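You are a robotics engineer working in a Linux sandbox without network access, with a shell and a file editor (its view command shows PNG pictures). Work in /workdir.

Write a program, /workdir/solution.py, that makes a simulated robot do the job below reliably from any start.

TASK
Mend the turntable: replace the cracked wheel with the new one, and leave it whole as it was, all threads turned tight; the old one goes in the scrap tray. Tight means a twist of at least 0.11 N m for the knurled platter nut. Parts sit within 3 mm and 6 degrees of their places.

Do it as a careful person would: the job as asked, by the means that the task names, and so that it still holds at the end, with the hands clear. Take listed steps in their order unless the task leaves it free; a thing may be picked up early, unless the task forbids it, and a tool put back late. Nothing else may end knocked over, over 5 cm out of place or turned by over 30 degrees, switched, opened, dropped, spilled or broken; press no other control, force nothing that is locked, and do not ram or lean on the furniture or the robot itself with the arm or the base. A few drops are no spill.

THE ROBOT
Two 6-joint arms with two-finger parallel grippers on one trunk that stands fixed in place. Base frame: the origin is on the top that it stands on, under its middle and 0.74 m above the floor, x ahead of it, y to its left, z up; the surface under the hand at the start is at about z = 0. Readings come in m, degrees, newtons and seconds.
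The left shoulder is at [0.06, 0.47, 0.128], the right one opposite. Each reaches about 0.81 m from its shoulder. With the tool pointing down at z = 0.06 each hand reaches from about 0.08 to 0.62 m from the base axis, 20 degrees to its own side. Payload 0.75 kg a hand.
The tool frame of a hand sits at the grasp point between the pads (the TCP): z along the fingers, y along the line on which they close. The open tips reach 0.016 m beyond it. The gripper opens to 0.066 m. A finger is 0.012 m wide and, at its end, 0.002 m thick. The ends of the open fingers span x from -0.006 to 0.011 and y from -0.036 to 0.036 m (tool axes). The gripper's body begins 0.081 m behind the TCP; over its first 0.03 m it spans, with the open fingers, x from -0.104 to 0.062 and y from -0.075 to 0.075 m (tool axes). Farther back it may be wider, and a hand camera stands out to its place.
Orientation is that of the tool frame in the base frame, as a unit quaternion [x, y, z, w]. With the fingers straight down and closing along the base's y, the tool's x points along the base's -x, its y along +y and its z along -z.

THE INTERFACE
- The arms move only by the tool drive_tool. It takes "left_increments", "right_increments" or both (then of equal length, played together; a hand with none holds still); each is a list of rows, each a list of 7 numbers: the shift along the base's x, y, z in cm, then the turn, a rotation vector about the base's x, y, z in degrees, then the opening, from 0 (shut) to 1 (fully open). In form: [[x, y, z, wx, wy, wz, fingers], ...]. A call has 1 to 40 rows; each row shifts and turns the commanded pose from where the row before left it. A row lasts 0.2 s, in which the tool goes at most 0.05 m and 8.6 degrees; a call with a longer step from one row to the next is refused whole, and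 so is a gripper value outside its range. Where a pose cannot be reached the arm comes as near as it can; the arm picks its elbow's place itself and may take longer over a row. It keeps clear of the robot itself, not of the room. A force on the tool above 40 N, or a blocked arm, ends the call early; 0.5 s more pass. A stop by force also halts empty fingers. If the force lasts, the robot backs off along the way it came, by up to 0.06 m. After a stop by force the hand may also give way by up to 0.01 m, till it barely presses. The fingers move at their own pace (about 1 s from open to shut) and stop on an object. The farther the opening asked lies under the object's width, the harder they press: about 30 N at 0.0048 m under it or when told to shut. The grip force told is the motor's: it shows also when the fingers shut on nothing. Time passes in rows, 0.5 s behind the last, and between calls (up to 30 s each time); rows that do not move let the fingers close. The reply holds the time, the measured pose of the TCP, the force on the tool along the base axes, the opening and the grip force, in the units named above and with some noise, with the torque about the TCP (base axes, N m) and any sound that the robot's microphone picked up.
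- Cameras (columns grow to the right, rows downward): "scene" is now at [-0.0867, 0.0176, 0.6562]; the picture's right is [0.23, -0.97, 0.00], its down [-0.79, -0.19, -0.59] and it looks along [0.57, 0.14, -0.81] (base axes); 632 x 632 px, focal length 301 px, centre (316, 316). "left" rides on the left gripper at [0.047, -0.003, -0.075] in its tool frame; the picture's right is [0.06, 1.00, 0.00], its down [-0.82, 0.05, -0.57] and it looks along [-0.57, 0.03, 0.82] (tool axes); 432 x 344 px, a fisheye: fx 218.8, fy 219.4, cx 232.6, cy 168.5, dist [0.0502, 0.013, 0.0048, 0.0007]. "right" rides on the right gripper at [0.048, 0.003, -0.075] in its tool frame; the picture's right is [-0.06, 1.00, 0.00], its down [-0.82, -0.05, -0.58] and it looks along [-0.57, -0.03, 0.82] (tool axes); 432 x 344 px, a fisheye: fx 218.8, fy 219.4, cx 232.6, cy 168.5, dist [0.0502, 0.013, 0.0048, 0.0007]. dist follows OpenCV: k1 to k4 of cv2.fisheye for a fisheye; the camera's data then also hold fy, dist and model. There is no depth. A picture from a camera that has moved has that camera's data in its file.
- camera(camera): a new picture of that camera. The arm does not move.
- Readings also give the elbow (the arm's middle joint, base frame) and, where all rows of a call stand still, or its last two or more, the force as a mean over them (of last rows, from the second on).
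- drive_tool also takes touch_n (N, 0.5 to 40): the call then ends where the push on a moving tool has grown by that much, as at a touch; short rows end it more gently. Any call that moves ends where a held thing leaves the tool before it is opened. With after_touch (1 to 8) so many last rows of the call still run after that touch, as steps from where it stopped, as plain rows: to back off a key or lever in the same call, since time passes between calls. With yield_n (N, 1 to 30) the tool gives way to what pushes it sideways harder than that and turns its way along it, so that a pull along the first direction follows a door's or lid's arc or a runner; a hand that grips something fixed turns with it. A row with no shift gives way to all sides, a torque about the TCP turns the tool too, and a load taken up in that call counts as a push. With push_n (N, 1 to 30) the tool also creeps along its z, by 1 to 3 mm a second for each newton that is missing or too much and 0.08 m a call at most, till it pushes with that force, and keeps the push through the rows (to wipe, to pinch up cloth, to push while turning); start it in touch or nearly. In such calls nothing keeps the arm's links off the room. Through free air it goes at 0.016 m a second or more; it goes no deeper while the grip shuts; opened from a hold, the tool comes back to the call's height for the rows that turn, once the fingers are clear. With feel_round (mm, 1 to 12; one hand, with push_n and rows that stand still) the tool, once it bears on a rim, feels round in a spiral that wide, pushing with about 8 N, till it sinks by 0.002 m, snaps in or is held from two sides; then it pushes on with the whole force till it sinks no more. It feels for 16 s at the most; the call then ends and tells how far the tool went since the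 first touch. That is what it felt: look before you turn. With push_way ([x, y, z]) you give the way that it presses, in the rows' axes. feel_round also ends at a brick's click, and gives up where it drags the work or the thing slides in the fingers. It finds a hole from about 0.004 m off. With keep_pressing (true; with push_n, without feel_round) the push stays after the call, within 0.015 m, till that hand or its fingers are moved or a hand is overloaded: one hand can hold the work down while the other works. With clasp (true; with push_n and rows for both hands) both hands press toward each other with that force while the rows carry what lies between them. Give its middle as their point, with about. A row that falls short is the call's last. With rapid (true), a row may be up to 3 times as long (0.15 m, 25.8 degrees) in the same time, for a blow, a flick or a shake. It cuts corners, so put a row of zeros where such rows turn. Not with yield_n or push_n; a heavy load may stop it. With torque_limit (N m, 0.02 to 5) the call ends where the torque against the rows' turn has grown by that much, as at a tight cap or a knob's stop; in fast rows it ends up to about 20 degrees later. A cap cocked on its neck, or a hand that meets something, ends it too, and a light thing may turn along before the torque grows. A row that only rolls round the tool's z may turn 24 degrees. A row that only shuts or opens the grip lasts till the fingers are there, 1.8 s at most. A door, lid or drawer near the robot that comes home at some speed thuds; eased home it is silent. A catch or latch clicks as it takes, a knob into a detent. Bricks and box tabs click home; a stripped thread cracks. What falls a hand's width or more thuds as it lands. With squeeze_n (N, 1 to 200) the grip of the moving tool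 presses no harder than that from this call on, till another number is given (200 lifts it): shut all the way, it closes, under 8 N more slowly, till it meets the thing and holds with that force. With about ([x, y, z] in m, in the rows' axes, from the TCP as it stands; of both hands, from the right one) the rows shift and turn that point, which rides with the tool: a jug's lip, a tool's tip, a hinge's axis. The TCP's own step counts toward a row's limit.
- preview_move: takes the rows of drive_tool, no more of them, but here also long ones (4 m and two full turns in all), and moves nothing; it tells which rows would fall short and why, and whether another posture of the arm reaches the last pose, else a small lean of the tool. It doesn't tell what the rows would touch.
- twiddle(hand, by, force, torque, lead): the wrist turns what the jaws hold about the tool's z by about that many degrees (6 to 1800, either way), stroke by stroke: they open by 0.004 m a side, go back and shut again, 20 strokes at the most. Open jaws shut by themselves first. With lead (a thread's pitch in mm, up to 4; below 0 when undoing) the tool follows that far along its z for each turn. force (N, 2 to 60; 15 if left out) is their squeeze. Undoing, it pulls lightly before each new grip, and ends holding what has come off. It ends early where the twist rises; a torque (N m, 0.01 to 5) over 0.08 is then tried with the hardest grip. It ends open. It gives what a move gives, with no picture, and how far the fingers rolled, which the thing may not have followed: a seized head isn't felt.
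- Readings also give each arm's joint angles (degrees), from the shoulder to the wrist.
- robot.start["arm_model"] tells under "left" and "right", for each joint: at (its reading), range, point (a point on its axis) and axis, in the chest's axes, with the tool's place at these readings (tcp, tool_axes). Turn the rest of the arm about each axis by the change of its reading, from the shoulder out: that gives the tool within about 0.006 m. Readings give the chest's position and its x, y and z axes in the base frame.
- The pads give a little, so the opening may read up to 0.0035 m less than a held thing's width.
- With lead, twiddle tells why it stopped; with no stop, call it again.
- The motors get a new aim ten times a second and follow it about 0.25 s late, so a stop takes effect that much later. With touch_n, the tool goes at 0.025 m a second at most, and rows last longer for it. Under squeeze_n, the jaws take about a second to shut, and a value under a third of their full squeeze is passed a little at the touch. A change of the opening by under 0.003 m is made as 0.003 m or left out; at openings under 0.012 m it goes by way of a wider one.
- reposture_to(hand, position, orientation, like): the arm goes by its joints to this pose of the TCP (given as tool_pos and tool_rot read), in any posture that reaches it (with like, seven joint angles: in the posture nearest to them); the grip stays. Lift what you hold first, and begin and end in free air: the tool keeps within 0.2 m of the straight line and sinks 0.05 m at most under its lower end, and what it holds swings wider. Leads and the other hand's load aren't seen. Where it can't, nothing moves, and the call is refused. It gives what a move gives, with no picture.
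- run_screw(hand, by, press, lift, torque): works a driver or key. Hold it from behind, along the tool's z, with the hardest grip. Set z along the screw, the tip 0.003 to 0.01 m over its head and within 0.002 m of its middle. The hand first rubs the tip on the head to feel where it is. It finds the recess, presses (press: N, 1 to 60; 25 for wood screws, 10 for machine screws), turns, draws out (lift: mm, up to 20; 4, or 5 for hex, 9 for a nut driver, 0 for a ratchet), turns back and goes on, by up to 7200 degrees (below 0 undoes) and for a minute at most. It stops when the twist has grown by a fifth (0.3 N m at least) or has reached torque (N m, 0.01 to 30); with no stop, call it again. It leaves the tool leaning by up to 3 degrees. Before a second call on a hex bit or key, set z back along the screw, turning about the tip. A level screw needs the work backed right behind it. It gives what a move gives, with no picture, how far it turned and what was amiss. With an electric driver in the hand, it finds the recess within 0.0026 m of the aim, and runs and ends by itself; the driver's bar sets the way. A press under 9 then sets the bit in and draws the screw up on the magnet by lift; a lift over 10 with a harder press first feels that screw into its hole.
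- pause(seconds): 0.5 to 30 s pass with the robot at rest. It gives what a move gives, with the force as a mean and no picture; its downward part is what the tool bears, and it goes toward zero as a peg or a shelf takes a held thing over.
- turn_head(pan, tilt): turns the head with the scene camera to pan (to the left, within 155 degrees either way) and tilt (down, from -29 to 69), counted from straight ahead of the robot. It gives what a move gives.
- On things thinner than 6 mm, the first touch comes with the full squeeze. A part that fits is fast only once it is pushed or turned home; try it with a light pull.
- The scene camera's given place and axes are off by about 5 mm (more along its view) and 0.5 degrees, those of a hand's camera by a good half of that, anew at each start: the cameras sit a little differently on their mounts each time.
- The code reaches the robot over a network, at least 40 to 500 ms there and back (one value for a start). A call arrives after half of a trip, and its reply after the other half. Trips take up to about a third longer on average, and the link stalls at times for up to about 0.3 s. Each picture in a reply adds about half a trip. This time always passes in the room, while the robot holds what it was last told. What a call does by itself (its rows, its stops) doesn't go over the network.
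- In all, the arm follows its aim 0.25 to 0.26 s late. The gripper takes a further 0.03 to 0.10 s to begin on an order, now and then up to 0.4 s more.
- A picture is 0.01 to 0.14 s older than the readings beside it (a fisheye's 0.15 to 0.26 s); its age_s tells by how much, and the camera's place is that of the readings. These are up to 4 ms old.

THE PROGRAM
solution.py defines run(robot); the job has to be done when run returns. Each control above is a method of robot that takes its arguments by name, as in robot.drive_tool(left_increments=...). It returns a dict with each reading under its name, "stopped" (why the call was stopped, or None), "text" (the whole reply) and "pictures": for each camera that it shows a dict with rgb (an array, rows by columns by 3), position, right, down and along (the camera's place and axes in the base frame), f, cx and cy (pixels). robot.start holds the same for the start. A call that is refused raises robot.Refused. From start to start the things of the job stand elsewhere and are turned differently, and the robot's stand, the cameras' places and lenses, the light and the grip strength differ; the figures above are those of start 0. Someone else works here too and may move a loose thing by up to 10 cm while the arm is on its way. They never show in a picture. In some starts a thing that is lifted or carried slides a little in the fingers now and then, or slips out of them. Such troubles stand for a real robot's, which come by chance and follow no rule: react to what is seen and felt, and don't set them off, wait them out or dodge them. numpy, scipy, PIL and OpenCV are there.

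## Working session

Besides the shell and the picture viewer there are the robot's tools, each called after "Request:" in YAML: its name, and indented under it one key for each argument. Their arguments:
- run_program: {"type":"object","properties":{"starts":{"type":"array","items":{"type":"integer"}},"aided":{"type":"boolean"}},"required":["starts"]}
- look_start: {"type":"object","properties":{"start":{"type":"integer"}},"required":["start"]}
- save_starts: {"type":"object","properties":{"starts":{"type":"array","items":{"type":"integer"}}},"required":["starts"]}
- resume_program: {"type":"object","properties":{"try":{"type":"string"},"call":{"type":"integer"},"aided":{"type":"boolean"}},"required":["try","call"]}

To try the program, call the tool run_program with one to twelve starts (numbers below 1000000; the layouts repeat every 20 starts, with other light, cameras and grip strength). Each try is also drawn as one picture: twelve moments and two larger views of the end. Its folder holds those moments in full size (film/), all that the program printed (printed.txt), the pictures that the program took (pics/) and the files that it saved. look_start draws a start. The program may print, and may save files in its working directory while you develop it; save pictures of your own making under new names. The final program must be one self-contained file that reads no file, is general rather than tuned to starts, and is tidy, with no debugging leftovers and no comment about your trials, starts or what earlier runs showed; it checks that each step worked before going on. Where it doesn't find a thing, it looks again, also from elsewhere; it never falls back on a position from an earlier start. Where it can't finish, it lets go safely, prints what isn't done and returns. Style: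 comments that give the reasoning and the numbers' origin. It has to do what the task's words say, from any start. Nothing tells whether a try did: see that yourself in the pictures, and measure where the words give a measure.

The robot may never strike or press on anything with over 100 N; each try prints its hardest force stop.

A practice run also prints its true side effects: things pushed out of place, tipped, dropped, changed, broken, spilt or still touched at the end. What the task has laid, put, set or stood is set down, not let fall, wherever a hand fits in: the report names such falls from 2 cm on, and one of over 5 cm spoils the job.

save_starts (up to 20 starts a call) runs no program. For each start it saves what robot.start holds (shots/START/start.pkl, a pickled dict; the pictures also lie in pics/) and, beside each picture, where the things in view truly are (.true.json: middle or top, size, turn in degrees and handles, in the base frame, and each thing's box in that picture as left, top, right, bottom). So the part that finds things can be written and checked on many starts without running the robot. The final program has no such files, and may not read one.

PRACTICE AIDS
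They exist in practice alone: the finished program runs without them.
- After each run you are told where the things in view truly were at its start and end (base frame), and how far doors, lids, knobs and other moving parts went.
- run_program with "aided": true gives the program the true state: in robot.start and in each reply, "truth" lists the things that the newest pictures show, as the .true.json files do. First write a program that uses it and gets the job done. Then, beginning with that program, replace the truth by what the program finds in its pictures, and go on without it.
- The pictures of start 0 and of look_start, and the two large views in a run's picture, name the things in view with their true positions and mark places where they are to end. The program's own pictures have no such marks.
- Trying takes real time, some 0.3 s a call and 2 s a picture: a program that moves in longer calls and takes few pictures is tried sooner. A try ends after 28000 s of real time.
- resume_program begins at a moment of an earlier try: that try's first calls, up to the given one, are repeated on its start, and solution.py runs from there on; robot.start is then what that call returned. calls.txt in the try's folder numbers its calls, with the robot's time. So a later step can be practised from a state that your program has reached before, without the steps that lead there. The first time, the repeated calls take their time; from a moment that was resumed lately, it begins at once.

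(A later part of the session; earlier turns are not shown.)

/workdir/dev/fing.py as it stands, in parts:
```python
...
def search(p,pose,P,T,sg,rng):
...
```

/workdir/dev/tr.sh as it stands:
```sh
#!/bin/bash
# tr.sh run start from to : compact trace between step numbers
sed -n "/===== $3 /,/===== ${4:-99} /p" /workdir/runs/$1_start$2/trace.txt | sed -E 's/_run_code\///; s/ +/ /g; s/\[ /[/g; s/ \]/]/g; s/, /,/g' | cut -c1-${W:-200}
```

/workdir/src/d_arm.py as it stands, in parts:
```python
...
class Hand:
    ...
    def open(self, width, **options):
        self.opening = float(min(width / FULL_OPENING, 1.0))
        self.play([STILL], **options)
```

```bash
cd /workdir; for s in 0 1 2 4 6 7 8 9 10 12; do echo "## $s"; grep -A1 "twiddle" runs/015_start$s/trace.txt | head -1 | cut -c1-600 | sed 's/_run_module_as_main.//'; grep "^TQ" runs/015_start$s/trace.txt | awk '{printf "%s/%s ", $5, $9} END {print ""}'; done
```

```text
## 0
 424  858.3 L tighten_nut/twiddle n=0 p=[236.5 202.3 125.5] F=[0.4, -2.4, 0.0] Tz=0.02 w=66.0 q6=-62.7 {'hand': 'left', 'by': 720, 'torque': 0.16, 'lead': 1.0} the twist at the wrist rose to the torque asked for ['fingers rolled: 261.0', 'strokes: 4', 'stopped: the twist at the wrist rose to the torque asked for']
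-1.57/-0.212 0.12/-0.193 1.66/-0.16 3.25/-0.178 4.73/-0.173 6.22/-0.155 7.75/-0.148 9.3/-0.118 11.15/-0.112 12.39/-0.107 14.25/-0.072 15.59/-0.118 17.12/-0.103 18.45/-0.078 20.34/-0.062 21.93/-0.062 21.43/0.057 19.76/0.1 18.14/0.068 16.77/0.08 15.21/0.088 13.87/0.105 12.63/0.118 11.25/0.12 9.91/0.1 8.16/0.122 6.89/0.105 5.25/0.092 3.46/0.082 1.4/0.01 0.06/0.045 -0.96/0.065 -2.61/0.065 -3.79/0.115 -5.28/0.132 -6.56/0.143 -8.21/0.15 -9.85/0.152 -11.36/0.162 -12.75/0.158 -14.09/0.2 -15.48/0.178 -16.79/0.183 -18.46/0.19 -20.09/0.185 -21.47/0.188 
## 1
 410  733.1 L tighten_nut/twiddle n=0 p=[207.2 200.  126. ] F=[3.2, -3.1, 2.1] Tz=0.03 w=56.5 q6=-70.6 {'hand': 'left', 'by': 720, 'torque': 0.16, 'lead': 1.0} the twist at the wrist rose to the torque asked for ['fingers rolled: 310.0', 'strokes: 4', 'stopped: the twist at the wrist rose to the torque asked for']
2.65/-0.16 3.8/-0.22 5.5/-0.205 7.22/-0.182 8.48/-0.242 10.24/-0.17 11.74/-0.15 12.59/-0.198 14.56/-0.16 16.07/-0.16 17.7/-0.112 19.36/-0.122 21.1/-0.13 22.52/-0.065 24.07/-0.085 25.65/-0.065 25.29/0.092 24.07/0.085 22.52/0.09 21.16/0.095 19.68/0.145 18.41/0.11 16.85/0.148 15.45/0.135 13.93/0.143 12.07/0.132 10.79/0.095 8.98/0.108 7.21/0.045 5.81/0.035 3.88/0.048 2.75/0.035 1.35/0.04 0.09/0.135 -1.21/0.142 -2.59/0.165 -4.05/0.198 -5.35/0.17 -6.67/0.198 -8.43/0.188 -9.73/0.198 -11.56/0.2 -12.86/0.213 -14.14/0.2 -15.56/0.24 -16.37/0.348 
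## 2
 360  658.0 L tighten_nut/twiddle n=0 p=[261.1 255.3 124.4] F=[2.3, -2.4, 0.4] Tz=-0.02 w=65.7 q6=-67.8 {'hand': 'left', 'by': 720, 'torque': 0.16, 'lead': 1.0} the twist at the wrist rose to the torque asked for ['fingers rolled: 298.0', 'strokes: 4', 'stopped: the twist at the wrist rose to the torque asked for']
0.98/-0.223 2.27/-0.248 3.68/-0.258 5.67/-0.185 6.8/-0.232 8.51/-0.225 9.92/-0.22 11.33/-0.225 13.04/-0.198 14.22/-0.188 16.16/-0.148 17.43/-0.175 19.12/-0.153 20.61/-0.14 22.39/-0.122 24.01/-0.13 23.97/0.028 22.75/0.095 21.18/0.095 19.69/0.143 18.0/0.128 16.97/0.15 15.49/0.168 13.97/0.175 12.7/0.17 11.12/0.205 9.41/0.192 7.95/0.21 6.64/0.22 4.93/0.225 3.47/0.188 2.13/0.158 -0.25/0.058 -1.7/0.085 -3.26/0.078 -4.55/0.095 -6.16/0.085 -7.27/0.082 -9.19/0.108 -10.07/0.135 -11.31/0.198 -12.81/0.24 -14.29/0.22 -15.87/0.205 -17.33/0.232 -18.81/0.21 
## 4
 393  805.7 L tighten_nut/twiddle n=0 p=[283.8 264.3 114.7] F=[1.5, -0.2, 0.3] Tz=0.04 w=66.0 q6=-172.7 {'hand': 'left', 'by': 720, 'torque': 0.16, 'lead': 1.0}  ['fingers rolled: 308.0', 'strokes: 4']
-2.46/-0.17 -1.24/-0.235 0.35/-0.23 1.36/-0.232 3.41/-0.192 4.53/-0.235 6.75/-0.155 7.89/-0.185 9.61/-0.132 11.41/-0.122 12.49/-0.115 14.42/-0.108 15.66/-0.138 17.52/-0.098 18.98/-0.053 20.39/-0.055 19.93/0.035 19.01/0.125 17.29/0.15 16.35/0.135 14.83/0.155 13.59/0.173 11.28/0.128 10.57/0.198 8.24/0.143 7.46/0.205 5.15/0.143 3.76/0.12 2.58/0.118 0.26/0.068 -1.77/-0.02 -2.54/0.048 -4.13/0.038 -5.29/0.078 -6.77/0.088 -8.34/0.078 -10.23/0.05 -11.25/0.143 -12.44/0.18 -13.7/0.215 -15.22/0.208 -16.83/0.212 -18.02/0.215 -20.34/0.158 -21.51/0.192 -22.37/0.23 
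## 6
 414  743.0 L tighten_nut/twiddle n=0 p=[304.6  90.7 110.6] F=[1.7, -3.4, 2.2] Tz=0.03 w=65.5 q6=-157.3 {'hand': 'left', 'by': 720, 'torque': 0.16, 'lead': 1.0}  ['fingers rolled: 690.0', 'strokes: 4']
3.03/0.012 4.69/-0.015 5.9/-0.018 7.67/-0.04 9.09/-0.04 10.64/-0.05 11.9/-0.05 13.62/-0.05 14.89/-0.05 16.73/-0.045 17.89/-0.03 19.97/-0.05 21.15/-0.022 22.57/-0.06 24.42/-0.06 25.79/-0.06 25.33/0.025 23.79/0.03 22.11/0.075 20.49/0.045 18.91/0.062 17.48/0.055 15.76/0.042 14.66/0.05 12.88/0.045 11.66/0.048 9.9/0.052 8.75/0.038 7.23/0.075 5.51/0.065 3.7/0.057 2.5/0.042 0.73/0.035 -0.48/0.04 -2.21/0.053 -3.31/0.042 -5.33/0.0 -6.5/0.04 -7.78/0.012 -9.64/0.045 -10.8/0.028 -12.5/0.017 -14.05/0.012 -15.24/0.02 -17.04/0.028 -18.45/0.022 
## 7
 428  724.1 L tighten_nut/twiddle n=0 p=[167.9 255.5 125.1] F=[-1.5, 0.8, -1.3] Tz=-0.02 w=66.0 q6=-67.2 {'hand': 'left', 'by': 720, 'torque': 0.16, 'lead': 1.0} the twist at the wrist rose to the torque asked for ['stops so far: 1, the hardest at 41 N', 'fingers rolled: 265.0', 'strokes: 4', 'stopped: the twist at the wrist rose to the torque asked for']
-1.5/-0.198 -0.03/-0.23 1.26/-0.22 2.72/-0.225 4.39/-0.258 5.73/-0.202 8.17/-0.145 8.9/-0.178 11.26/-0.12 12.2/-0.162 13.53/-0.175 15.52/-0.098 17.02/-0.112 18.72/-0.072 19.84/-0.093 21.86/-0.02 21.75/0.075 20.14/0.118 18.72/0.11 17.33/0.095 15.89/0.125 14.66/0.168 13.13/0.155 11.75/0.198 9.92/0.152 8.57/0.145 7.05/0.153 5.36/0.1 3.12/0.002 1.49/0.023 0.39/0.035 -1.18/0.04 -2.2/0.088 -3.22/0.175 -4.71/0.165 -6.47/0.14 -7.72/0.16 -9.27/0.167 -10.4/0.158 -12.02/0.192 -13.66/0.235 -15.22/0.202 -16.43/0.21 -18.23/0.2 -19.69/0.192 -20.74/0.29 
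## 8
 441  828.8 L tighten_nut/twiddle n=0 p=[288.6  61.4 117.1] F=[-2.0, 2.5, -0.3] Tz=0.01 w=66.0 q6=22.7 {'hand': 'left', 'by': 720, 'torque': 0.16, 'lead': 1.0}  ['fingers rolled: 305.0', 'strokes: 4']
2.09/-0.138 2.86/-0.205 4.98/-0.168 6.65/-0.183 8.04/-0.15 9.86/-0.135 11.36/-0.155 12.91/-0.132 14.16/-0.122 16.13/-0.125 17.32/-0.115 18.78/-0.1 20.5/-0.102 22.07/-0.07 23.89/-0.055 25.2/-0.032 24.52/0.032 23.35/0.068 21.79/0.07 20.17/0.062 18.68/0.062 17.06/0.105 15.92/0.1 14.51/0.098 12.95/0.115 11.45/0.12 9.99/0.095 8.38/0.082 6.88/0.075 5.42/0.058 3.72/-0.01 2.16/0.095 1.14/0.112 -0.44/0.112 -1.47/0.143 -3.02/0.122 -4.48/0.145 -6.07/0.128 -7.49/0.143 -8.82/0.165 -10.33/0.173 -12.11/0.19 -13.19/0.195 -14.75/0.198 -16.49/0.19 -17.48/0.188 
## 9
 367  751.5 L tighten_nut/twiddle n=0 p=[335.3 249.1 123.2] F=[0.9, -1.5, 1.0] Tz=-0.02 w=65.9 q6=-66.6 {'hand': 'left', 'by': 720, 'torque': 0.16, 'lead': 1.0} the twist at the wrist rose to the torque asked for ['fingers rolled: 259.0', 'strokes: 4', 'stopped: the twist at the wrist rose to the torque asked for']
-0.38/-0.148 1.13/-0.185 2.24/-0.2 4.09/-0.192 5.18/-0.208 7.16/-0.168 8.59/-0.185 9.89/-0.18 11.72/-0.148 13.36/-0.173 15.04/-0.138 16.15/-0.115 17.97/-0.115 19.13/-0.122 21.06/-0.128 22.33/-0.1 22.11/0.035 21.06/0.132 19.69/0.15 17.93/0.155 16.77/0.18 15.05/0.168 13.68/0.192 12.19/0.185 10.78/0.19 9.37/0.205 7.75/0.175 6.13/0.155 3.84/0.082 2.28/0.025 0.95/0.053 -0.1/0.092 -1.89/0.103 -2.87/0.115 -4.72/0.13 -6.41/0.078 -7.88/0.12 -9.2/0.138 -9.86/0.175 -12.14/0.158 -13.15/0.212 -14.68/0.202 -15.8/0.182 -17.72/0.197 -18.91/0.218 -20.6/0.195 
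## 10
 432  863.0 L tighten_nut/twiddle n=0 p=[342.3 190.2 123.7] F=[0.8, -0.1, 0.3] Tz=-0.04 w=56.6 q6=-67.9 {'hand': 'left', 'by': 720, 'torque': 0.16, 'lead': 1.0} the twist at the wrist rose to the torque asked for ['fingers rolled: 266.0', 'strokes: 4', 'stopped: the twist at the wrist rose to the torque asked for']
-0.76/-0.188 0.38/-0.225 2.35/-0.225 3.45/-0.232 5.28/-0.212 6.24/-0.23 7.92/-0.2 9.51/-0.183 10.94/-0.188 12.6/-0.182 13.99/-0.162 15.78/-0.153 17.36/-0.15 18.94/-0.145 20.6/-0.118 22.21/-0.13 22.07/0.045 20.94/0.138 18.97/0.132 17.88/0.15 16.37/0.158 15.06/0.17 13.76/0.195 12.3/0.198 10.55/0.208 9.23/0.213 7.55/0.222 6.48/0.242 4.42/0.165 3.03/0.192 1.62/0.168 -0.66/0.048 -2.12/0.028 -3.96/0.032 -4.87/0.105 -6.49/0.088 -7.86/0.102 -9.18/0.115 -10.93/0.115 -11.99/0.208 -13.41/0.23 -14.96/0.208 -16.35/0.208 -17.82/0.205 -19.41/0.22 -20.77/0.218 
## 12
 330  743.7 L tighten_nut/twiddle n=0 p=[291.5 252.7 123.4] F=[1.0, 0.0, 0.4] Tz=-0.04 w=66.0 q6=54.8 {'hand': 'left', 'by': 720, 'torque': 0.16, 'lead': 1.0} the twist at the wrist rose to the torque asked for ['fingers rolled: 305.0', 'strokes: 4', 'stopped: the twist at the wrist rose to the torque asked for']
2.98/-0.03 4.07/-0.06 5.48/-0.082 6.95/-0.118 8.13/-0.095 9.44/-0.11 11.01/-0.122 12.27/-0.17 13.41/-0.19 15.22/-0.182 16.39/-0.185 18.04/-0.188 19.65/-0.192 20.9/-0.188 22.9/-0.15 24.31/-0.155 24.25/-0.032 23.18/0.13 22.22/0.208 20.9/0.168 19.1/0.183 17.61/0.188 16.47/0.202 14.61/0.215 13.39/0.22 11.66/0.19 10.61/0.228 9.41/0.28 7.83/0.33 6.84/0.415 5.53/0.402 3.98/0.402 2.54/0.42 1.23/0.402 -0.63/0.385 -2.35/0.345 -3.92/0.355 -5.63/0.368 -6.19/0.455 -8.32/0.36 -9.44/0.418 -11.52/0.33 -14.28/0.095 -15.12/0.143 -17.39/0.105 -17.85/0.182 
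```

```bash
cd /workdir && W=200 dev/tr.sh 015 2 8 | grep -vE "^TQ|extra/go|^ fit" | tail -n +28 | head -120
```

```text
 held True nut [-0.17 -0.04 18.72] tilt [0.61 -0.31] off seat [1.97 2.52 22.09]
 312 525.1 L slide_on/travel/arrive n=8 p=[262.6 259.2 152.8] F=[0.6,-0.9,3.0] Tz=0.01 w=21.7 q6=163.1 
 313 526.1 L travel/arrive/creep n=2 p=[262.4 258.1 147.8] F=[0.4,0.1,2.0] Tz=0.03 w=21.7 q6=163.1 
 creep miss [0.11 0.26 0.26]
 314 cam left start_nut/slide_on/see_case
 TRUTH knurled platter nut (0.257,0.251,0.135) 0.0 2
 case [261.68 228.36] -87.5 tool in case [-25.63 0.18 147.55] tilt [-0.15 -0.02] offs [0. -0.03 0.02 2.16 -3.19 -0.67] shift [-3.58 8.92 0.17]
 held True nut [0.03 -0.05 18.38] tilt [0.6 -0.19] off seat [0.73 0.13 23.57]
 315 527.5 L start_nut/slide_on/creep n=3 p=[261.9 258.6 138.5] F=[0.7,-0.6,3.0] Tz=0.02 w=21.7 q6=163.0 
 creep miss [0.28 0.18 -0.79]
 316 cam left start_nut/slide_on/see_case
 TRUTH knurled platter nut (0.256,0.251,0.126) 0.0 2
 case [261.68 228.36] -87.5 tool in case [-25.75 0.12 138.06] tilt [-0.29 -0.18] offs [0. -0.03 0.03 2.11 -2.97 -0.68] shift [-2.77 7.75 0.03]
 held True nut [0.02 -0.04 18.31] tilt [0.57 -0.05] off seat [0.56 0.01 14.16]
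 317 528.6 L start_nut/slide_on/creep n=2 p=[261.6 258.7 133.3] F=[1.1,-0.6,2.2] Tz=0.03 w=21.7 q6=162.9 
 318 529.6 L start_nut/slide_on/creep n=2 p=[261.6 258.7 133.3] F=[0.1,-1.7,2.5] Tz=0.0 w=21.7 q6=162.9 
 319 530.6 L start_nut/slide_on/creep n=2 p=[262. 259. 133.3] F=[1.4,-1.2,2.5] Tz=0.02 w=21.7 q6=163.0 
 creep miss [-0.11 0.13 0.53]
 320 531.6 L start_nut/slide_on/press n=2 p=[262.3 258.9 131.2] F=[1.0,-2.5,2.1] Tz=0.01 w=21.7 q6=163.0 
 321 532.6 L start_nut/slide_on/press n=2 p=[262.4 258.9 131.1] F=[0.3,1.7,8.9] Tz=0.03 w=21.7 q6=163.0 
 press True at [261.19 254.44 130.69] goal [260.45 254.64 128.83]
 322 536.0 L _run_module_as_main/start_nut/roll_to n=14 p=[262.2 258.8 129.9] F=[0.0,-0.2,7.0] Tz=0.0 w=21.7 q6=-161.5 
 323 537.4 L start_nut/pull/strain n=4 p=[262.1 258.7 129.8] F=[1.3,-2.6,0.5] Tz=0.01 w=21.7 q6=-162.0 
 324 538.8 L start_nut/pull/strain n=4 p=[262.1 258.7 129.8] F=[-2.1,2.2,-8.7] Tz=0.02 w=21.7 q6=-161.9 
 325 540.2 L start_nut/pull/strain n=4 p=[262.1 258.7 129.8] F=[0.0,-1.8,-12.3] Tz=0.02 w=21.7 q6=-162.0 
 326 541.4 L start_nut/pull/relax n=3 p=[262.2 258.8 129.9] F=[1.4,-1.4,-2.3] Tz=-0.04 w=21.7 q6=-162.0 
 pull False at [260.99 254.34 129.51] goal [260.99 254.34 129.51]
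 327 542.6 L start_nut/let_go/relax n=3 p=[262.1 258.7 129.9] F=[1.9,-2.7,-2.6] Tz=-0.01 w=21.7 q6=-162.0 
 328 544.0 L start_nut/let_go/open n=1 p=[262.2 258.8 129.9] F=[-0.9,2.2,0.2] Tz=0.0 w=39.7 q6=-162.0 
 329 545.8 L let_go/rise/go n=6 p=[262.3 259.7 155.1] F=[0.1,-1.4,-5.2] Tz=0.02 w=39.7 q6=-162.2 
 330 546.5 L start_nut/let_go/anchor n=0 p=[261.8 260.1 156.6] F=[0.3,-0.5,-3.0] Tz=0.01 w=39.7 q6=-162.2 
===== 9 tighten_nut call 330
 331 547.3 L tighten_nut/reach_round/open n=1 p=[261.8 260.1 156.6] F=[1.3,-1.1,-3.5] Tz=-0.04 w=39.7 q6=-162.2 
 332 556.0 L reach_round/travel/arrive n=40 p=[263.3 259.9 164.5] F=[0.9,-0.2,3.7] Tz=0.03 w=39.7 q6=1.7 
 333 556.9 L travel/arrive/creep n=2 p=[262. 258.9 161.7] F=[0.0,0.3,1.3] Tz=0.02 w=39.7 q6=1.7 
 creep miss [-0.08 0.44 1.28]
 334 cam left reach_round/see_part/see_case
 TRUTH new wheel (0.208,0.286,0.065) 7.0 0
 TRUTH knurled platter nut (0.257,0.252,0.118) 36.0 0
 case [261.68 228.36] -87.5 tool in case [-25.79 0.19 161.38] tilt [-0.14 -0.23] offs [0. -0.02 0.04 2.18 -2.72 -0.74] shift [-1.93 7.09 0.15]
 part nut [260.65 254.74 105.6] in tool [0.27 0.41 55.78] dz 0.2
 335 559.1 L tighten_nut/reach_round/creep n=7 p=[261.5 259.5 131.2] F=[0.6,-0.2,3.1] Tz=-0.01 w=39.7 q6=1.8 
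 creep miss [0.28 -0.14 -0.78]
 336 cam left reach_round/see_part/see_case
 case [261.68 228.36] -87.5 tool in case [-27.15 -0.72 130.74] tilt [-0.21 -0.08] offs [0. -0.02 0.04 2.23 -2.71 -0.74] shift [-2.37 7.75 0.02]
 part nut [260.65 254.74 105.6] in tool [-1.2 0.09 25.14] dz 0.0
 337 560.3 L tighten_nut/reach_round/creep n=2 p=[262.7 258.9 125.9] F=[0.2,-0.4,2.9] Tz=0.03 w=39.7 q6=1.8 
 creep miss [-0.4 -0.16 0.6]
 338 561.5 L _run_module_as_main/tighten_nut/relax n=3 p=[261.9 258.7 125.9] F=[1.8,-1.2,-0.9] Tz=-0.02 w=39.7 q6=1.9 
 339 563.5 L _run_module_as_main/tighten_nut/roll_to n=7 p=[261.8 258.6 125.9] F=[0.4,-1.1,-2.2] Tz=-0.04 w=39.7 q6=161.1 
 340 565.5 L tighten_nut/grip/open n=1 p=[262.2 259. 125.9] F=[2.1,-2.1,0.5] Tz=-0.05 w=22.9 q6=161.3 {'squeeze_n': 10} 
 341 568.9 L _run_module_as_main/tighten_nut/roll_to n=14 p=[262.3 259. 125.9] F=[2.5,-2.5,0.1] Tz=0.01 w=21.7 q6=-161.4 
 342 569.9 L _run_module_as_main/tighten_nut/open n=1 p=[262.3 259. 125.9] F=[1.3,-1.1,-0.5] Tz=0.0 w=33.8 q6=-161.8 {'squeeze_n': 200} 
 343 573.3 L _run_module_as_main/tighten_nut/roll_to n=14 p=[261.6 259.2 125.9] F=[1.7,-2.5,-1.1] Tz=0.05 w=33.8 q6=161.7 
 344 574.9 L tighten_nut/grip/open n=1 p=[262.2 258.9 125.9] F=[1.6,-1.8,0.1] Tz=0.0 w=22.6 q6=161.9 {'squeeze_n': 10} 
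 345 578.3 L _run_module_as_main/tighten_nut/roll_to n=14 p=[262.3 259. 125.8] F=[1.4,-1.9,-0.1] Tz=0.06 w=21.7 q6=-161.7 
 346 579.3 L _run_module_as_main/tighten_nut/open n=1 p=[262.3 259. 125.8] F=[0.2,-0.8,-1.5] Tz=-0.03 w=33.8 q6=-161.7 {'squeeze_n': 200} 
 347 582.7 L _run_module_as_main/tighten_nut/roll_to n=14 p=[261.7 259.3 125.5] F=[2.7,-2.6,0.2] Tz=-0.01 w=33.8 q6=161.3 
 348 584.3 L tighten_nut/grip/open n=1 p=[262. 259.4 125.5] F=[1.6,-1.2,0.4] Tz=-0.02 w=22.6 q6=161.7 {'squeeze_n': 10} 
 349 587.6 L _run_module_as_main/tighten_nut/roll_to n=14 p=[262. 258.9 125.1] F=[2.6,-3.6,-3.3] Tz=-0.01 w=22.0 q6=-161.6 
 350 588.6 L _run_module_as_main/tighten_nut/open n=1 p=[261.8 259.1 125.2] F=[1.8,-0.9,-3.0] Tz=0.01 w=33.8 q6=-161.9 {'squeeze_n': 200} 
 351 592.3 L _run_module_as_main/tighten_nut/roll_to n=14 p=[261.5 259.1 125.2] F=[-0.2,-0.3,-2.3] Tz=-0.02 w=33.8 q6=161.9 
 352 594.1 L tighten_nut/grip/open n=1 p=[261.9 259.5 125.2] F=[0.2,0.5,0.2] Tz=-0.03 w=22.9 q6=162.0 {'squeeze_n': 10} 
 353 597.7 L _run_module_as_main/tighten_nut/roll_to n=14 p=[261.6 259.1 125.3] F=[1.8,0.4,-0.7] Tz=0.04 w=22.3 q6=-161.0 
 354 598.7 L _run_module_as_main/tighten_nut/open n=1 p=[261.3 259.4 125.3] F=[-0.2,1.3,-3.2] Tz=-0.04 w=34.1 q6=-161.4 {'squeeze_n': 200} 
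 355 602.0 L _run_module_as_main/tighten_nut/roll_to n=14 p=[261. 258.9 125.4] F=[1.8,-1.7,-1.5] Tz=0.06 w=34.1 q6=161.2 
 356 603.6 L tighten_nut/grip/open n=1 p=[261.8 259.6 125.6] F=[0.9,0.1,0.7] Tz=-0.06 w=22.9 q6=161.3 {'squeeze_n': 10} 
 357 607.2 L _run_module_as_main/tighten_nut/roll_to n=14 p=[261.6 259.1 125.6] F=[1.3,-0.4,-0.5] Tz=0.03 w=22.3 q6=-161.2 
 358 608.2 L _run_module_as_main/tighten_nut/open n=1 p=[261.3 259.5 125.7] F=[-1.0,0.4,-3.6] Tz=0.01 w=34.4 q6=-161.5 {'squeeze_n': 200} 
 359 610.3 L _run_module_as_main/tighten_nut/roll_to n=7 p=[261.4 259.1 125.6] F=[0.4,-0.4,-2.5] Tz=-0.05 w=34.4 q6=-0.5 
 360 658.0 L _run_module_as_main/tighten_nut/twiddle n=0 p=[261.1 255.3 124.4] F=[2.3,-2.4,0.4] Tz=-0.02 w=65.7 q6=-67.8 {'hand': 'left','by': 720,'torque': 0.16,'lead': 1.0} the twist at the wrist ro
 361 659.2 L _run_module_as_main/tighten_nut/open n=1 p=[261.2 255.5 124.5] F=[-0.7,1.7,-0.9] Tz=0.01 w=39.7 q6=-67.8 
 362 662.8 L tighten_nut/rise/go n=15 p=[261.7 255.6 158.6] F=[1.0,0.8,-3.9] Tz=0.0 w=39.7 q6=0.7 
 363 663.5 L _run_module_as_main/tighten_nut/anchor n=0 p=[261.2 254.8 159.] F=[4.0,-5.1,2.1] Tz=-0.01 w=39.7 q6=0.7 
 364 664.4 L extra/reach_round/open n=1 p=[261.2 254.8 159.] F=[4.1,-4.6,1.8] Tz=-0.01 w=39.7 q6=0.7 
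 365 666.5 L reach_round/travel/arrive n=8 p=[263.7 261.7 161.9] F=[0.5,-0.9,1.9] Tz=0.02 w=39.7 q6=0.7 
 366 667.5 L travel/arrive/creep n=2 p=[261.5 259.1 161.2] F=[0.7,0.7,3.1] Tz=0.03 w=39.7 q6=0.7 
 creep miss [0.99 -0.17 1.87]
 367 cam left reach_round/see_part/see_case
 TRUTH knurled platter nut (0.257,0.252,0.113) 0.0 0
 case [261.68 228.36] -87.5 tool in case [-25.92 -0.44 160.84] tilt [-0.35 -0.25] offs [0. -0.02 0.04 2.19 -2.58 -0.78] shift [-1.68 6.66 0.15]
 part nut [260.65 254.74 105.6] in tool [-0.39 0.7 55.23] dz 0.2
 368 669.7 L extra/reach_round/creep n=7 p=[262.2 258.2 131.6] F=[0.2,-1.5,2.9] Tz=0.02 w=39.7 q6=0.7 
 369 670.7 L extra/reach_round/creep n=2 p=[261.7 259.2 129.9] F=[0.7,-0.6,3.9] Tz=0.05 w=39.7 q6=0.7 
 creep miss [0.23 0.23 0.49]
 370 cam left reach_round/see_part/see_case
 case [261.68 228.36] -87.5 tool in case [-26.96 -0.45 129.73] tilt [0.05 0.53] offs [0. -0.03 0.04 2.24 -2.65 -0.71] shift [-2.08 7.7 0.22]
 part nut [260.65 254.74 105.6] in tool [-0.63 -0.09 24.13] dz 0.2
 371 671.9 L extra/reach_round/creep n=2 p=[262. 259.2 126.2] F=[0.8,0.7,2.2] Tz=0.02 w=39.7 q6=0.7 
 creep miss [0.29 -0.55 0.18]
 372 673.0 L _run_module_as_main/extra/relax n=3 p=[261.7 259.3 125.6] F=[0.0,1.6,-2.0] Tz=-0.05 w=39.7 q6=0.7 
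 373 674.2 L _run_module_as_main/extra/open n=1 p=[261.7 259.3 125.6] F=[-0.1,0.2,-0.2] Tz=0.0 w=22.9 q6=0.7 {'squeeze_n': 200} 
 374 cam left _run_module_as_main/extra
 439 cam left _run_module_as_main/extra
 TRUTH knurled platter nut (0.257,0.252,0.113) 22.0 0
 560 cam left _run_module_as_main/extra
 TRUTH knurled platter nut (0.257,0.252,0.113) 0.0 0
 561 830.0 L _run_module_as_main/extra/open n=1 p=[261.6 260.4 125.6] F=[-0.6,1.7,-1.5] Tz=-0.02 w=39.7 q6=-19.9 
 562 832.4 L extra/rise/go n=9 p=[260.1 260.4 155.4] F=[0.4,-0.7,-4.6] Tz=-0.01 w=39.7 q6=1.3 
```

```bash
cd /workdir && python3 - <<'E'
import re,numpy as np
np.set_printoptions(precision=3,suppress=True,linewidth=200)
for s in (0,1,2,4,7,8,9,10,12):
    L=[l for l in open(f'runs/015_start{s}/trace.txt') if 'extra/go' in l]
    a=np.array([[float(re.search(r'Tz=(\S+)',l)[1]),float(re.search(r' w=(\S+)',l)[1]),float(re.search(r'q6=(\S+)',l)[1])] for l in L]).reshape(-1,4,3)
    print(s,'undo',a[:8,:,0].mean(0),'plateau',a[-7:,:,0].mean(0),'dq',(a[-7:,:,2]-a[-7:,:1,2]).mean(0),'sd',np.std(a[:,:,0]-a[:,:,0].mean(1,keepdims=True))*1.15)
    print('   w',a[::2,0,1])
    T=[l for l in open(f'runs/015_start{s}/trace.txt') if l.startswith('TQ')]
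    print('   lag',np.array([float(l.split()[6]) for l in T])[::2])
E
for s in 0 1 2 4 7 8 9 10 12; do grep -E "TRUTH knurl" runs/015_start$s/trace.txt | tail -4 | awk '{printf "%s ", $(NF-1)} END {print ""}'; done
```

```text
0 undo [-0.185 -0.168 -0.165 -0.15 ] plateau [0.193 0.187 0.181 0.17 ] dq [ 0.    -0.129 -0.229 -0.314] sd 0.024713514774309216
   w [22.6 22.8 22.8 22.8 22.8 22.8 22.8 22.9 22.8 22.8 22.8 22.8 22.8 22.6 22.3 22.1 21.7 21.7 21.7 21.7 21.7 21.7 21.7]
   lag [ 1.35  1.12  1.04  1.03  0.62  0.53  0.65  0.43 -0.66 -0.38 -0.44 -0.86 -1.13 -1.12 -0.68 -0.28 -0.61 -0.93 -1.   -0.86 -1.12 -1.42 -1.12]
1 undo [-0.204 -0.191 -0.197 -0.171] plateau [0.237 0.223 0.231 0.214] dq [ 0.    -0.071 -0.114 -0.171] sd 0.024738949553285403
   w [22.8 22.8 22.8 22.8 22.8 22.8 22.9 22.9 22.9 22.8 22.8 22.8 22.8 22.6 22.3 22.1 21.7 21.7 21.7 21.7 21.7 21.6 21.6]
   lag [ 1.08  1.24  1.25  0.99  1.17  1.03  0.63  0.66 -0.56 -0.79 -0.95 -1.12 -1.2  -1.06 -0.48 -0.15 -0.61 -1.05 -1.21 -1.59 -1.53 -1.4  -1.69]
2 undo [-0.237 -0.231 -0.231 -0.207] plateau [0.236 0.213 0.19  0.184] dq [ 0.    -0.043 -0.114 -0.186] sd 0.02518525114030035
   w [22.9 22.9 22.9 22.9 22.9 22.9 22.9 22.9 22.9 22.9 22.9 22.9 22.9 22.9 22.9 22.9 22.6 22.3 22.  21.7 21.7 21.7 21.7]
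   lag [ 1.23  1.53  1.41  1.29  1.17  1.05  1.09  0.82 -0.77 -0.97 -0.79 -1.28 -1.49 -1.2  -1.43 -1.26 -0.54 -0.53 -0.63 -0.59 -1.48 -1.49 -1.45]
4 undo [-0.216 -0.214 -0.197 -0.19 ] plateau [0.243 0.2   0.184 0.19 ] dq [ 0.    -0.157 -0.243 -0.314] sd 0.02312077664136739
   w [22.9 22.9 22.9 22.9 22.9 22.9 22.9 22.9 22.9 22.9 22.9 22.9 22.9 22.9 22.9 22.4 22.1 21.8 21.6 21.6 21.6 21.6 21.6]
   lag [ 1.02  1.21  1.15  0.8   0.94  1.07  0.89  0.57 -0.38 -0.74 -1.28 -0.72 -0.68 -0.6  -1.03  0.33 -0.31 -0.67 -0.2  -1.   -1.21 -1.41 -0.92]
7 undo [-0.221 -0.214 -0.19  -0.202] plateau [0.224 0.223 0.23  0.193] dq [ 0.    -0.071 -0.143 -0.186] sd 0.025805462115606456
   w [22.8 22.8 22.8 22.8 22.8 22.8 22.8 22.8 22.8 22.8 22.8 22.8 22.8 22.4 22.1 22.1 21.8 21.8 21.8 21.8 21.8 21.8 21.8]
   lag [ 1.49  1.73  1.61  0.82  0.73  1.46  0.97  1.15 -0.76 -0.73 -0.9  -1.14 -0.93 -1.06 -0.13 -0.39 -0.8  -1.29 -1.28 -1.6  -1.33 -1.57 -1.31]
8 undo [-0.177 -0.155 -0.156 -0.144] plateau [0.2   0.187 0.177 0.177] dq [ 0.    -0.043 -0.143 -0.214] sd 0.024764358208925988
   w [22.6 22.7 22.7 22.7 22.7 22.7 22.7 22.7 22.7 22.7 22.6 22.6 22.6 22.4 22.2 21.8 21.7 21.7 21.7 21.6 21.7 21.7 21.7]
   lag [ 1.13  1.24  1.18  0.86  1.06  0.89  0.71  0.32 -0.31 -0.58 -0.46 -0.71 -0.74 -0.77 -0.66 -0.5  -0.91 -1.3  -1.3  -1.28 -1.44 -1.58 -1.27]
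9 undo [-0.2   -0.181 -0.185 -0.166] plateau [0.211 0.213 0.183 0.173] dq [ 0.    -0.114 -0.214 -0.286] sd 0.026512968524855903
   w [22.7 22.7 22.7 22.7 22.9 22.9 22.9 22.9 22.9 22.9 22.9 22.9 22.9 22.7 22.5 22.2 22.  21.8 21.7 21.7 21.7 21.7 21.7]
   lag [ 0.94  1.31  1.38  0.97  0.83  0.51  0.58  0.49 -0.56 -1.14 -1.22 -1.13 -1.23 -1.2  -0.28 -0.39 -0.55 -0.71 -0.55 -1.57 -1.28 -1.63 -1.52]
10 undo [-0.224 -0.217 -0.206 -0.2  ] plateau [0.239 0.224 0.193 0.199] dq [ 0.    -0.086 -0.186 -0.286] sd 0.02432141546045377
   w [22.9 22.9 22.9 22.9 22.9 22.9 22.9 22.9 22.9 22.9 22.9 22.9 22.9 22.9 22.9 22.7 22.3 22.1 21.9 21.8 21.7 21.7 21.7]
   lag [ 1.13  1.02  1.09  1.45  1.43  1.38  1.    0.76 -0.71 -0.61 -1.   -1.4  -1.18 -1.18 -1.05 -1.25 -0.51 -0.76 -0.76 -0.7  -1.21 -1.27 -1.21]
12 undo [-0.108 -0.104 -0.094 -0.089] plateau [0.243 0.239 0.223 0.229] dq [ 0.    -0.114 -0.186 -0.286] sd 0.02446505799093883
   w [22.1 21.9 21.6 21.6 21.6 21.6 21.6 21.6 21.6 21.6 21.6 21.6 21.6 21.6 21.6 21.9 22.1 22.3 22.5 22.5 22.8 22.5 22.1]
   lag [-0.15  0.35  0.7   0.82  1.42  1.43  1.18  0.92 -0.43 -1.39 -1.28 -1.64 -1.56 -1.77 -2.   -2.69 -2.7  -2.53 -2.24 -2.97 -2.72 -0.87 -0.76]
30.0 -5.0 16.0 -8.0 
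23.0 -10.0 11.0 -11.0 
36.0 0.0 22.0 0.0 
43.0 4.0 24.0 4.0 
27.0 -11.0 10.0 -13.0 
-52.0 -52.0 -30.0 -55.0 
3.0 -34.0 -16.0 -33.0 
43.0 5.0 26.0 5.0 
-8.0 -55.0 -44.0 -55.0 
```

```bash
cd /workdir && for s in 6 4; do W=230 dev/tr.sh 015 $s 9 | grep -vE "^TQ|extra/go|^ fit" | tail -n +8 | head -58; done
```

```text
 case [298.73 68.13] -93.6 tool in case [-26.18 -0.37 161.19] tilt [-0.32 -0.26] offs [-0. -0.15 -0.12 5.07 -1.65 0.18] shift [9.51 16.67 0.1]
 part nut [300.5 94.47 105.6] in tool [-0.5 0.52 55.59] dz 0.1
 386 615.2 L tighten_nut/reach_round/creep n=7 p=[303. 90.1 130.8] F=[0.4,-2.2,3.7] Tz=0.0 w=40.0 q6=2.1 
 387 616.3 L tighten_nut/reach_round/creep n=2 p=[302.6 92.4 125.4] F=[-0.8,0.9,0.5] Tz=-0.03 w=40.0 q6=2.2 
 creep miss [0.28 -0.49 3.8]
 388 cam left reach_round/see_part/see_case
 case [298.73 68.13] -93.6 tool in case [-27.49 -0.9 125.88] tilt [-0.45 -0.04] offs [-0. -0.14 -0.13 5.15 -1.69 0.17] shift [9.02 17.58 -0.28]
 part nut [300.5 94.47 105.6] in tool [-1.61 0.08 20.27] dz -0.3
 389 617.6 L tighten_nut/reach_round/creep n=2 p=[303. 91.9 125.1] F=[2.2,-2.1,2.7] Tz=0.03 w=40.0 q6=2.0 
 390 618.6 L tighten_nut/reach_round/creep n=2 p=[303. 91.9 125.1] F=[1.3,-0.6,1.7] Tz=0.05 w=40.0 q6=2.0 
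 391 619.7 L tighten_nut/reach_round/creep n=2 p=[303. 91.7 125.1] F=[-1.3,1.1,1.4] Tz=0.05 w=40.0 q6=2.0 
 creep miss [0.52 -0.47 0.5]
 392 621.0 L _run_module_as_main/tighten_nut/relax n=3 p=[303.3 91.2 124.9] F=[0.5,-1.1,-1.5] Tz=-0.06 w=40.0 q6=2.0 
 393 623.0 L _run_module_as_main/tighten_nut/roll_to n=7 p=[303.6 90.8 124.9] F=[2.1,-5.0,0.6] Tz=0.04 w=40.0 q6=161.6 
 394 625.0 L tighten_nut/grip/open n=1 p=[303.1 90.3 125.] F=[-1.1,0.7,0.7] Tz=0.02 w=22.6 q6=161.8 {'squeeze_n': 10} 
 395 628.6 L _run_module_as_main/tighten_nut/roll_to n=14 p=[304.6 91. 124.6] F=[1.5,-0.6,0.0] Tz=0.03 w=21.8 q6=-161.6 
 396 629.6 L _run_module_as_main/tighten_nut/open n=1 p=[304.5 91.1 124.6] F=[1.7,-3.9,0.1] Tz=0.0 w=33.7 q6=-161.9 {'squeeze_n': 200} 
 397 633.1 L _run_module_as_main/tighten_nut/roll_to n=14 p=[304. 90.9 125.2] F=[3.0,-5.4,0.6] Tz=0.01 w=33.7 q6=161.6 
 398 634.7 L tighten_nut/grip/open n=1 p=[303.2 89.7 125.3] F=[1.6,-4.4,0.0] Tz=-0.02 w=21.8 q6=161.8 {'squeeze_n': 10} 
 399 638.2 L _run_module_as_main/tighten_nut/roll_to n=14 p=[304.5 91. 125.1] F=[0.5,-0.5,-2.8] Tz=0.02 w=21.8 q6=-161.4 
 400 639.2 L _run_module_as_main/tighten_nut/open n=1 p=[304.4 91.1 125.1] F=[1.6,-0.7,-1.3] Tz=-0.02 w=33.7 q6=-162.0 {'squeeze_n': 200} 
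 401 642.6 L _run_module_as_main/tighten_nut/roll_to n=14 p=[303.3 91.4 125.] F=[0.7,-2.0,-1.1] Tz=-0.03 w=33.7 q6=161.5 
 402 644.5 L tighten_nut/grip/open n=1 p=[303. 90.7 124.9] F=[1.0,-1.5,0.1] Tz=-0.06 w=22.2 q6=162.1 {'squeeze_n': 10} 
 403 647.9 L _run_module_as_main/tighten_nut/roll_to n=14 p=[304.9 90.9 124.3] F=[3.7,-3.8,-4.0] Tz=0.04 w=21.8 q6=-161.7 
 404 649.0 L _run_module_as_main/tighten_nut/open n=1 p=[304.8 91.2 124.3] F=[0.8,-0.7,-1.0] Tz=-0.06 w=34.0 q6=-162.1 {'squeeze_n': 200} 
 405 652.4 L _run_module_as_main/tighten_nut/roll_to n=14 p=[303.5 91.7 124.6] F=[-0.8,3.7,-3.4] Tz=-0.01 w=34.0 q6=161.7 
 406 654.1 L tighten_nut/grip/open n=1 p=[303.2 90.9 124.6] F=[-1.5,3.3,0.1] Tz=-0.03 w=22.6 q6=162.1 {'squeeze_n': 10} 
 407 657.5 L _run_module_as_main/tighten_nut/roll_to n=14 p=[303.6 91.4 124.3] F=[3.1,-5.4,0.2] Tz=0.03 w=22.6 q6=-161.6 
 408 658.5 L _run_module_as_main/tighten_nut/open n=1 p=[303.6 91.4 124.3] F=[1.0,-1.9,-1.7] Tz=-0.02 w=34.4 q6=-162.1 {'squeeze_n': 200} 
 409 662.0 L _run_module_as_main/tighten_nut/roll_to n=14 p=[303.7 91.4 124.4] F=[-0.8,0.7,-2.4] Tz=-0.01 w=34.4 q6=161.7 
 410 663.6 L tighten_nut/grip/open n=1 p=[303.1 91.5 124.7] F=[3.2,-5.4,2.1] Tz=-0.02 w=22.9 q6=162.2 {'squeeze_n': 10} 
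 411 667.1 L _run_module_as_main/tighten_nut/roll_to n=14 p=[304.1 91.1 124.6] F=[1.4,-2.0,0.1] Tz=0.01 w=22.2 q6=-161.3 
 412 668.1 L _run_module_as_main/tighten_nut/open n=1 p=[304.1 91.1 124.6] F=[-0.5,1.3,-1.4] Tz=-0.02 w=34.0 q6=-161.6 {'squeeze_n': 200} 
 413 670.2 L _run_module_as_main/tighten_nut/roll_to n=7 p=[303.7 91.1 124.6] F=[0.1,0.3,-3.1] Tz=-0.06 w=34.0 q6=-0.9 
 414 743.0 L _run_module_as_main/tighten_nut/twiddle n=0 p=[304.6 90.7 110.6] F=[1.7,-3.4,2.2] Tz=0.03 w=65.5 q6=-157.3 {'hand': 'left','by': 720,'torque': 0.16,'lead': 1.0} ['fingers rolled: 690.0','strokes: 4']
 415 744.3 L _run_module_as_main/tighten_nut/open n=1 p=[304.8 90.7 109.7] F=[2.0,-4.7,2.1] Tz=0.04 w=39.6 q6=-157.4 
 416 749.9 L tighten_nut/rise/go n=25 p=[306.7 91.4 139.4] F=[0.6,0.4,-4.6] Tz=-0.03 w=39.6 q6=-1.6 
 417 750.8 L _run_module_as_main/tighten_nut/anchor n=0 p=[306.9 91.2 138.7] F=[6.3,-9.7,0.7] Tz=0.0 w=39.6 q6=-1.4 
 418 751.6 L extra/reach_round/open n=1 p=[307. 91.2 138.6] F=[5.6,-9.6,1.7] Tz=0.02 w=39.6 q6=-1.4 
 419 753.9 L reach_round/travel/arrive n=8 p=[303.8 91.9 166.2] F=[1.6,-1.7,4.0] Tz=0.0 w=39.6 q6=2.3 
 420 754.9 L travel/arrive/creep n=2 p=[304.5 91.6 161.9] F=[0.7,-1.3,2.8] Tz=0.01 w=39.6 q6=2.1 
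 creep miss [-0.82 -0.23 0.07]
 421 cam left reach_round/see_part/see_case
 TRUTH platter (0.297,0.09,0.084) 140.0 0
 TRUTH wheel cap (0.253,0.13,0.074) -94.0 0
 TRUTH knurled platter nut (0.297,0.09,0.113) 8.0 0
 case [298.73 68.13] -93.6 tool in case [-25.96 0.6 162.93] tilt [0.03 0.02] offs [-0. -0.14 -0.13 5.02 -1.67 0.19] shift [8.32 16.6 0.1]
 part nut [300.5 94.47 105.6] in tool [0.69 -0.13 57.33] dz 0.1
 422 757.2 L extra/reach_round/creep n=7 p=[302.6 93.6 128.8] F=[1.0,-1.0,3.9] Tz=0.06 w=39.6 q6=2.3 
 423 758.3 L extra/reach_round/creep n=2 p=[303.7 92. 127.9] F=[-0.7,-1.2,1.9] Tz=0.02 w=39.6 q6=2.1 
 creep miss [0.19 -0.08 1.33]
 424 cam left reach_round/see_part/see_case
 case [298.73 68.13] -93.6 tool in case [-26.72 -0.07 128.53] tilt [-0.05 0.61] offs [-0. -0.14 -0.12 5.15 -1.64 0.3] shift [8.78 16.96 -0.11]
 part nut [300.5 94.47 105.6] in tool [-0.23 -0.26 22.93] dz -0.1
 425 759.6 L extra/reach_round/creep n=2 p=[303.5 91.5 125.9] F=[0.5,0.1,2.1] Tz=0.04 w=39.6 q6=2.1 
 creep miss [0.35 0.18 -0.44]
 426 760.8 L _run_module_as_main/extra/relax n=3 p=[303.2 91.1 125.6] F=[3.2,-4.4,1.6] Tz=0.02 w=39.6 q6=2.0 
 427 762.1 L _run_module_as_main/extra/open n=1 p=[303.5 91.4 125.7] F=[-0.8,1.4,0.0] Tz=-0.06 w=21.8 q6=1.9 {'squeeze_n': 200} 
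 case [283.17 240.14] -67.2 tool in case [-26.28 0.04 162.13] tilt [0.22 -0.05] offs [-0. 0.01 0.08 0.88 -0.65 2.26] shift [-8.9 3.24 -0.21]
 part nut [273.03 264.52 105.6] in tool [0.27 0.23 56.52] dz -0.2
 367 686.2 L tighten_nut/reach_round/creep n=7 p=[281.6 263.2 131.8] F=[0.6,0.3,2.6] Tz=0.01 w=39.8 q6=-3.2 
 368 687.4 L tighten_nut/reach_round/creep n=2 p=[282.8 264.7 129.8] F=[0.0,-1.2,2.7] Tz=-0.01 w=39.8 q6=-3.0 
 creep miss [-0.19 -0.07 1.]
 369 cam left reach_round/see_part/see_case
 case [283.17 240.14] -67.2 tool in case [-26.98 -0.23 129.5] tilt [-0.15 0.26] offs [-0. 0. 0.08 0.97 -0.74 2.16] shift [-9.66 4.02 0.14]
 part nut [273.03 264.52 105.6] in tool [-0.68 -0.04 23.9] dz 0.1
 370 689.0 L tighten_nut/reach_round/creep n=2 p=[283.4 264.3 126.9] F=[0.4,0.3,3.0] Tz=0.03 w=39.8 q6=-3.0 
 creep miss [-0.07 -0.01 -0.5]
 371 690.5 L _run_module_as_main/tighten_nut/relax n=3 p=[283.3 264.1 126.9] F=[1.9,-3.0,0.5] Tz=0.01 w=39.8 q6=-3.1 
 372 692.6 L _run_module_as_main/tighten_nut/roll_to n=7 p=[283.9 264.8 126.9] F=[1.4,-2.6,-1.1] Tz=0.02 w=39.8 q6=161.2 
 373 694.8 L tighten_nut/grip/open n=1 p=[283.6 264.1 126.8] F=[3.0,-1.9,0.5] Tz=0.01 w=22.6 q6=161.5 {'squeeze_n': 10} 
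 374 698.5 L _run_module_as_main/tighten_nut/roll_to n=14 p=[283.8 264.6 126.3] F=[3.3,-2.5,0.2] Tz=0.01 w=21.8 q6=-161.3 
 375 699.7 L _run_module_as_main/tighten_nut/open n=1 p=[283.8 264.6 126.3] F=[2.7,-3.1,-0.3] Tz=-0.01 w=33.8 q6=-162.1 {'squeeze_n': 200} 
 376 703.4 L _run_module_as_main/tighten_nut/roll_to n=14 p=[283.3 264.8 126.3] F=[2.9,-3.6,-0.6] Tz=0.03 w=33.8 q6=161.9 
 377 705.2 L tighten_nut/grip/open n=1 p=[283.4 264.7 126.2] F=[3.9,-4.0,0.3] Tz=0.03 w=22.4 q6=162.0 {'squeeze_n': 10} 
 378 709.0 L _run_module_as_main/tighten_nut/roll_to n=14 p=[283.7 265. 126.] F=[4.1,-4.1,0.0] Tz=0.0 w=21.8 q6=-161.6 
 379 710.6 L _run_module_as_main/tighten_nut/open n=1 p=[283.7 265. 126.] F=[-0.1,2.0,-0.1] Tz=0.0 w=33.8 q6=-161.6 {'squeeze_n': 200} 
 380 714.2 L _run_module_as_main/tighten_nut/roll_to n=14 p=[282.7 265.7 126.2] F=[1.2,-1.1,-1.4] Tz=0.03 w=33.8 q6=161.3 
 381 716.2 L tighten_nut/grip/open n=1 p=[282.7 265.7 126.2] F=[2.4,-1.4,-0.1] Tz=0.04 w=22.6 q6=161.8 {'squeeze_n': 10} 
 382 719.9 L _run_module_as_main/tighten_nut/roll_to n=14 p=[282.7 265.3 125.9] F=[2.4,-2.0,-0.6] Tz=0.06 w=21.8 q6=-161.4 
 383 721.1 L _run_module_as_main/tighten_nut/open n=1 p=[282.6 265.7 125.9] F=[2.8,-1.1,-2.7] Tz=0.06 w=33.8 q6=-161.7 {'squeeze_n': 200} 
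 384 724.7 L _run_module_as_main/tighten_nut/roll_to n=14 p=[282.6 265.9 125.9] F=[-0.4,0.5,-1.3] Tz=0.0 w=33.8 q6=161.3 
 385 726.8 L tighten_nut/grip/open n=1 p=[282.5 266.1 125.9] F=[0.5,1.2,0.8] Tz=0.01 w=22.6 q6=161.7 {'squeeze_n': 10} 
 386 730.4 L _run_module_as_main/tighten_nut/roll_to n=14 p=[282.1 265.7 125.3] F=[1.5,-1.8,0.0] Tz=-0.01 w=22.1 q6=-161.8 
 387 731.6 L _run_module_as_main/tighten_nut/open n=1 p=[282.2 265.9 125.3] F=[2.4,-1.9,-2.4] Tz=-0.01 w=34.1 q6=-162.1 {'squeeze_n': 200} 
 388 735.2 L _run_module_as_main/tighten_nut/roll_to n=14 p=[282.2 265.8 125.3] F=[-0.1,-0.6,-1.0] Tz=-0.05 w=34.1 q6=161.5 
 389 737.1 L tighten_nut/grip/open n=1 p=[282.5 266.2 125.3] F=[0.3,0.0,0.1] Tz=0.02 w=22.9 q6=162.2 {'squeeze_n': 10} 
 390 740.7 L _run_module_as_main/tighten_nut/roll_to n=14 p=[282. 265.7 125.6] F=[-0.5,0.2,0.5] Tz=-0.01 w=22.1 q6=-161.8 
 391 741.9 L _run_module_as_main/tighten_nut/open n=1 p=[282.2 265.9 125.6] F=[-1.2,-0.2,-1.5] Tz=0.06 w=34.3 q6=-162.1 {'squeeze_n': 200} 
 392 744.2 L _run_module_as_main/tighten_nut/roll_to n=7 p=[282.4 265.8 125.6] F=[0.2,0.8,-2.7] Tz=0.0 w=34.3 q6=-0.2 
 393 805.7 L _run_module_as_main/tighten_nut/twiddle n=0 p=[283.8 264.3 114.7] F=[1.5,-0.2,0.3] Tz=0.04 w=66.0 q6=-172.7 {'hand': 'left','by': 720,'torque': 0.16,'lead': 1.0} ['fingers rolled: 308.0','strokes: 4']
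 394 807.1 L _run_module_as_main/tighten_nut/open n=1 p=[283.8 264.3 114.7] F=[1.4,-2.2,0.0] Tz=0.04 w=40.0 q6=-173.0 
 395 813.4 L tighten_nut/rise/go n=27 p=[282.8 264.3 146.8] F=[1.3,-0.6,-4.3] Tz=-0.06 w=40.0 q6=-0.9 
 396 814.4 L _run_module_as_main/tighten_nut/anchor n=0 p=[284.3 262.9 148.6] F=[3.5,-4.9,0.7] Tz=0.01 w=40.0 q6=-0.6 
 397 815.5 L extra/reach_round/open n=1 p=[284.3 262.9 148.6] F=[3.8,-4.6,1.9] Tz=-0.04 w=40.0 q6=-0.6 
 398 817.9 L reach_round/travel/arrive n=8 p=[283.3 266.7 161.5] F=[0.1,0.5,1.9] Tz=0.01 w=40.0 q6=-2.9 
 399 819.1 L travel/arrive/creep n=2 p=[282.1 265.3 160.1] F=[-1.2,1.7,0.5] Tz=0.0 w=40.0 q6=-2.9 
 creep miss [1.26 -0.9 2.8]
 400 cam left reach_round/see_part/see_case
 TRUTH platter (0.282,0.265,0.084) -66.0 0
 TRUTH knurled platter nut (0.282,0.264,0.113) 4.0 0
 case [283.17 240.14] -67.2 tool in case [-26.18 0. 159.86] tilt [0.04 0.19] offs [-0. 0. 0.08 1.06 -0.63 2.23] shift [-7.91 2.81 0.21]
 part nut [273.03 264.52 105.6] in tool [0.26 0.03 54.26] dz 0.2
 401 821.6 L extra/reach_round/creep n=6 p=[282.7 263.9 133.3] F=[1.8,0.4,3.4] Tz=0.02 w=40.0 q6=-2.9 
 402 822.8 L extra/reach_round/creep n=2 p=[281.9 265.3 129.2] F=[0.1,0.3,0.3] Tz=-0.01 w=40.0 q6=-2.9 
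 creep miss [0.19 0.12 1.16]
 403 cam left reach_round/see_part/see_case
 case [283.17 240.14] -67.2 tool in case [-27.24 -0.61 128.69] tilt [-0.24 0.55] offs [-0. 0. 0.08 1.08 -0.68 2.27] shift [-8.79 3.61 -0.05]
 part nut [273.03 264.52 105.6] in tool [-1.05 0.09 23.09] dz -0.1
 404 824.5 L extra/reach_round/creep n=2 p=[282.5 265.2 126.7] F=[0.4,0.2,2.2] Tz=-0.02 w=40.0 q6=-2.9 
 creep miss [0.38 -0.41 -0.08]
 405 825.9 L _run_module_as_main/extra/relax n=3 p=[283. 265.4 126.6] F=[0.2,-1.1,-2.2] Tz=-0.04 w=40.0 q6=-2.8 
 406 827.3 L _run_module_as_main/extra/open n=1 p=[282.8 265.2 126.6] F=[0.9,-0.4,0.7] Tz=-0.05 w=22.9 q6=-2.8 {'squeeze_n': 200} 
 407 cam left _run_module_as_main/extra
 472 cam left _run_module_as_main/extra
 TRUTH turntable case (0.292,0.24,0.057) -67.0 0
```

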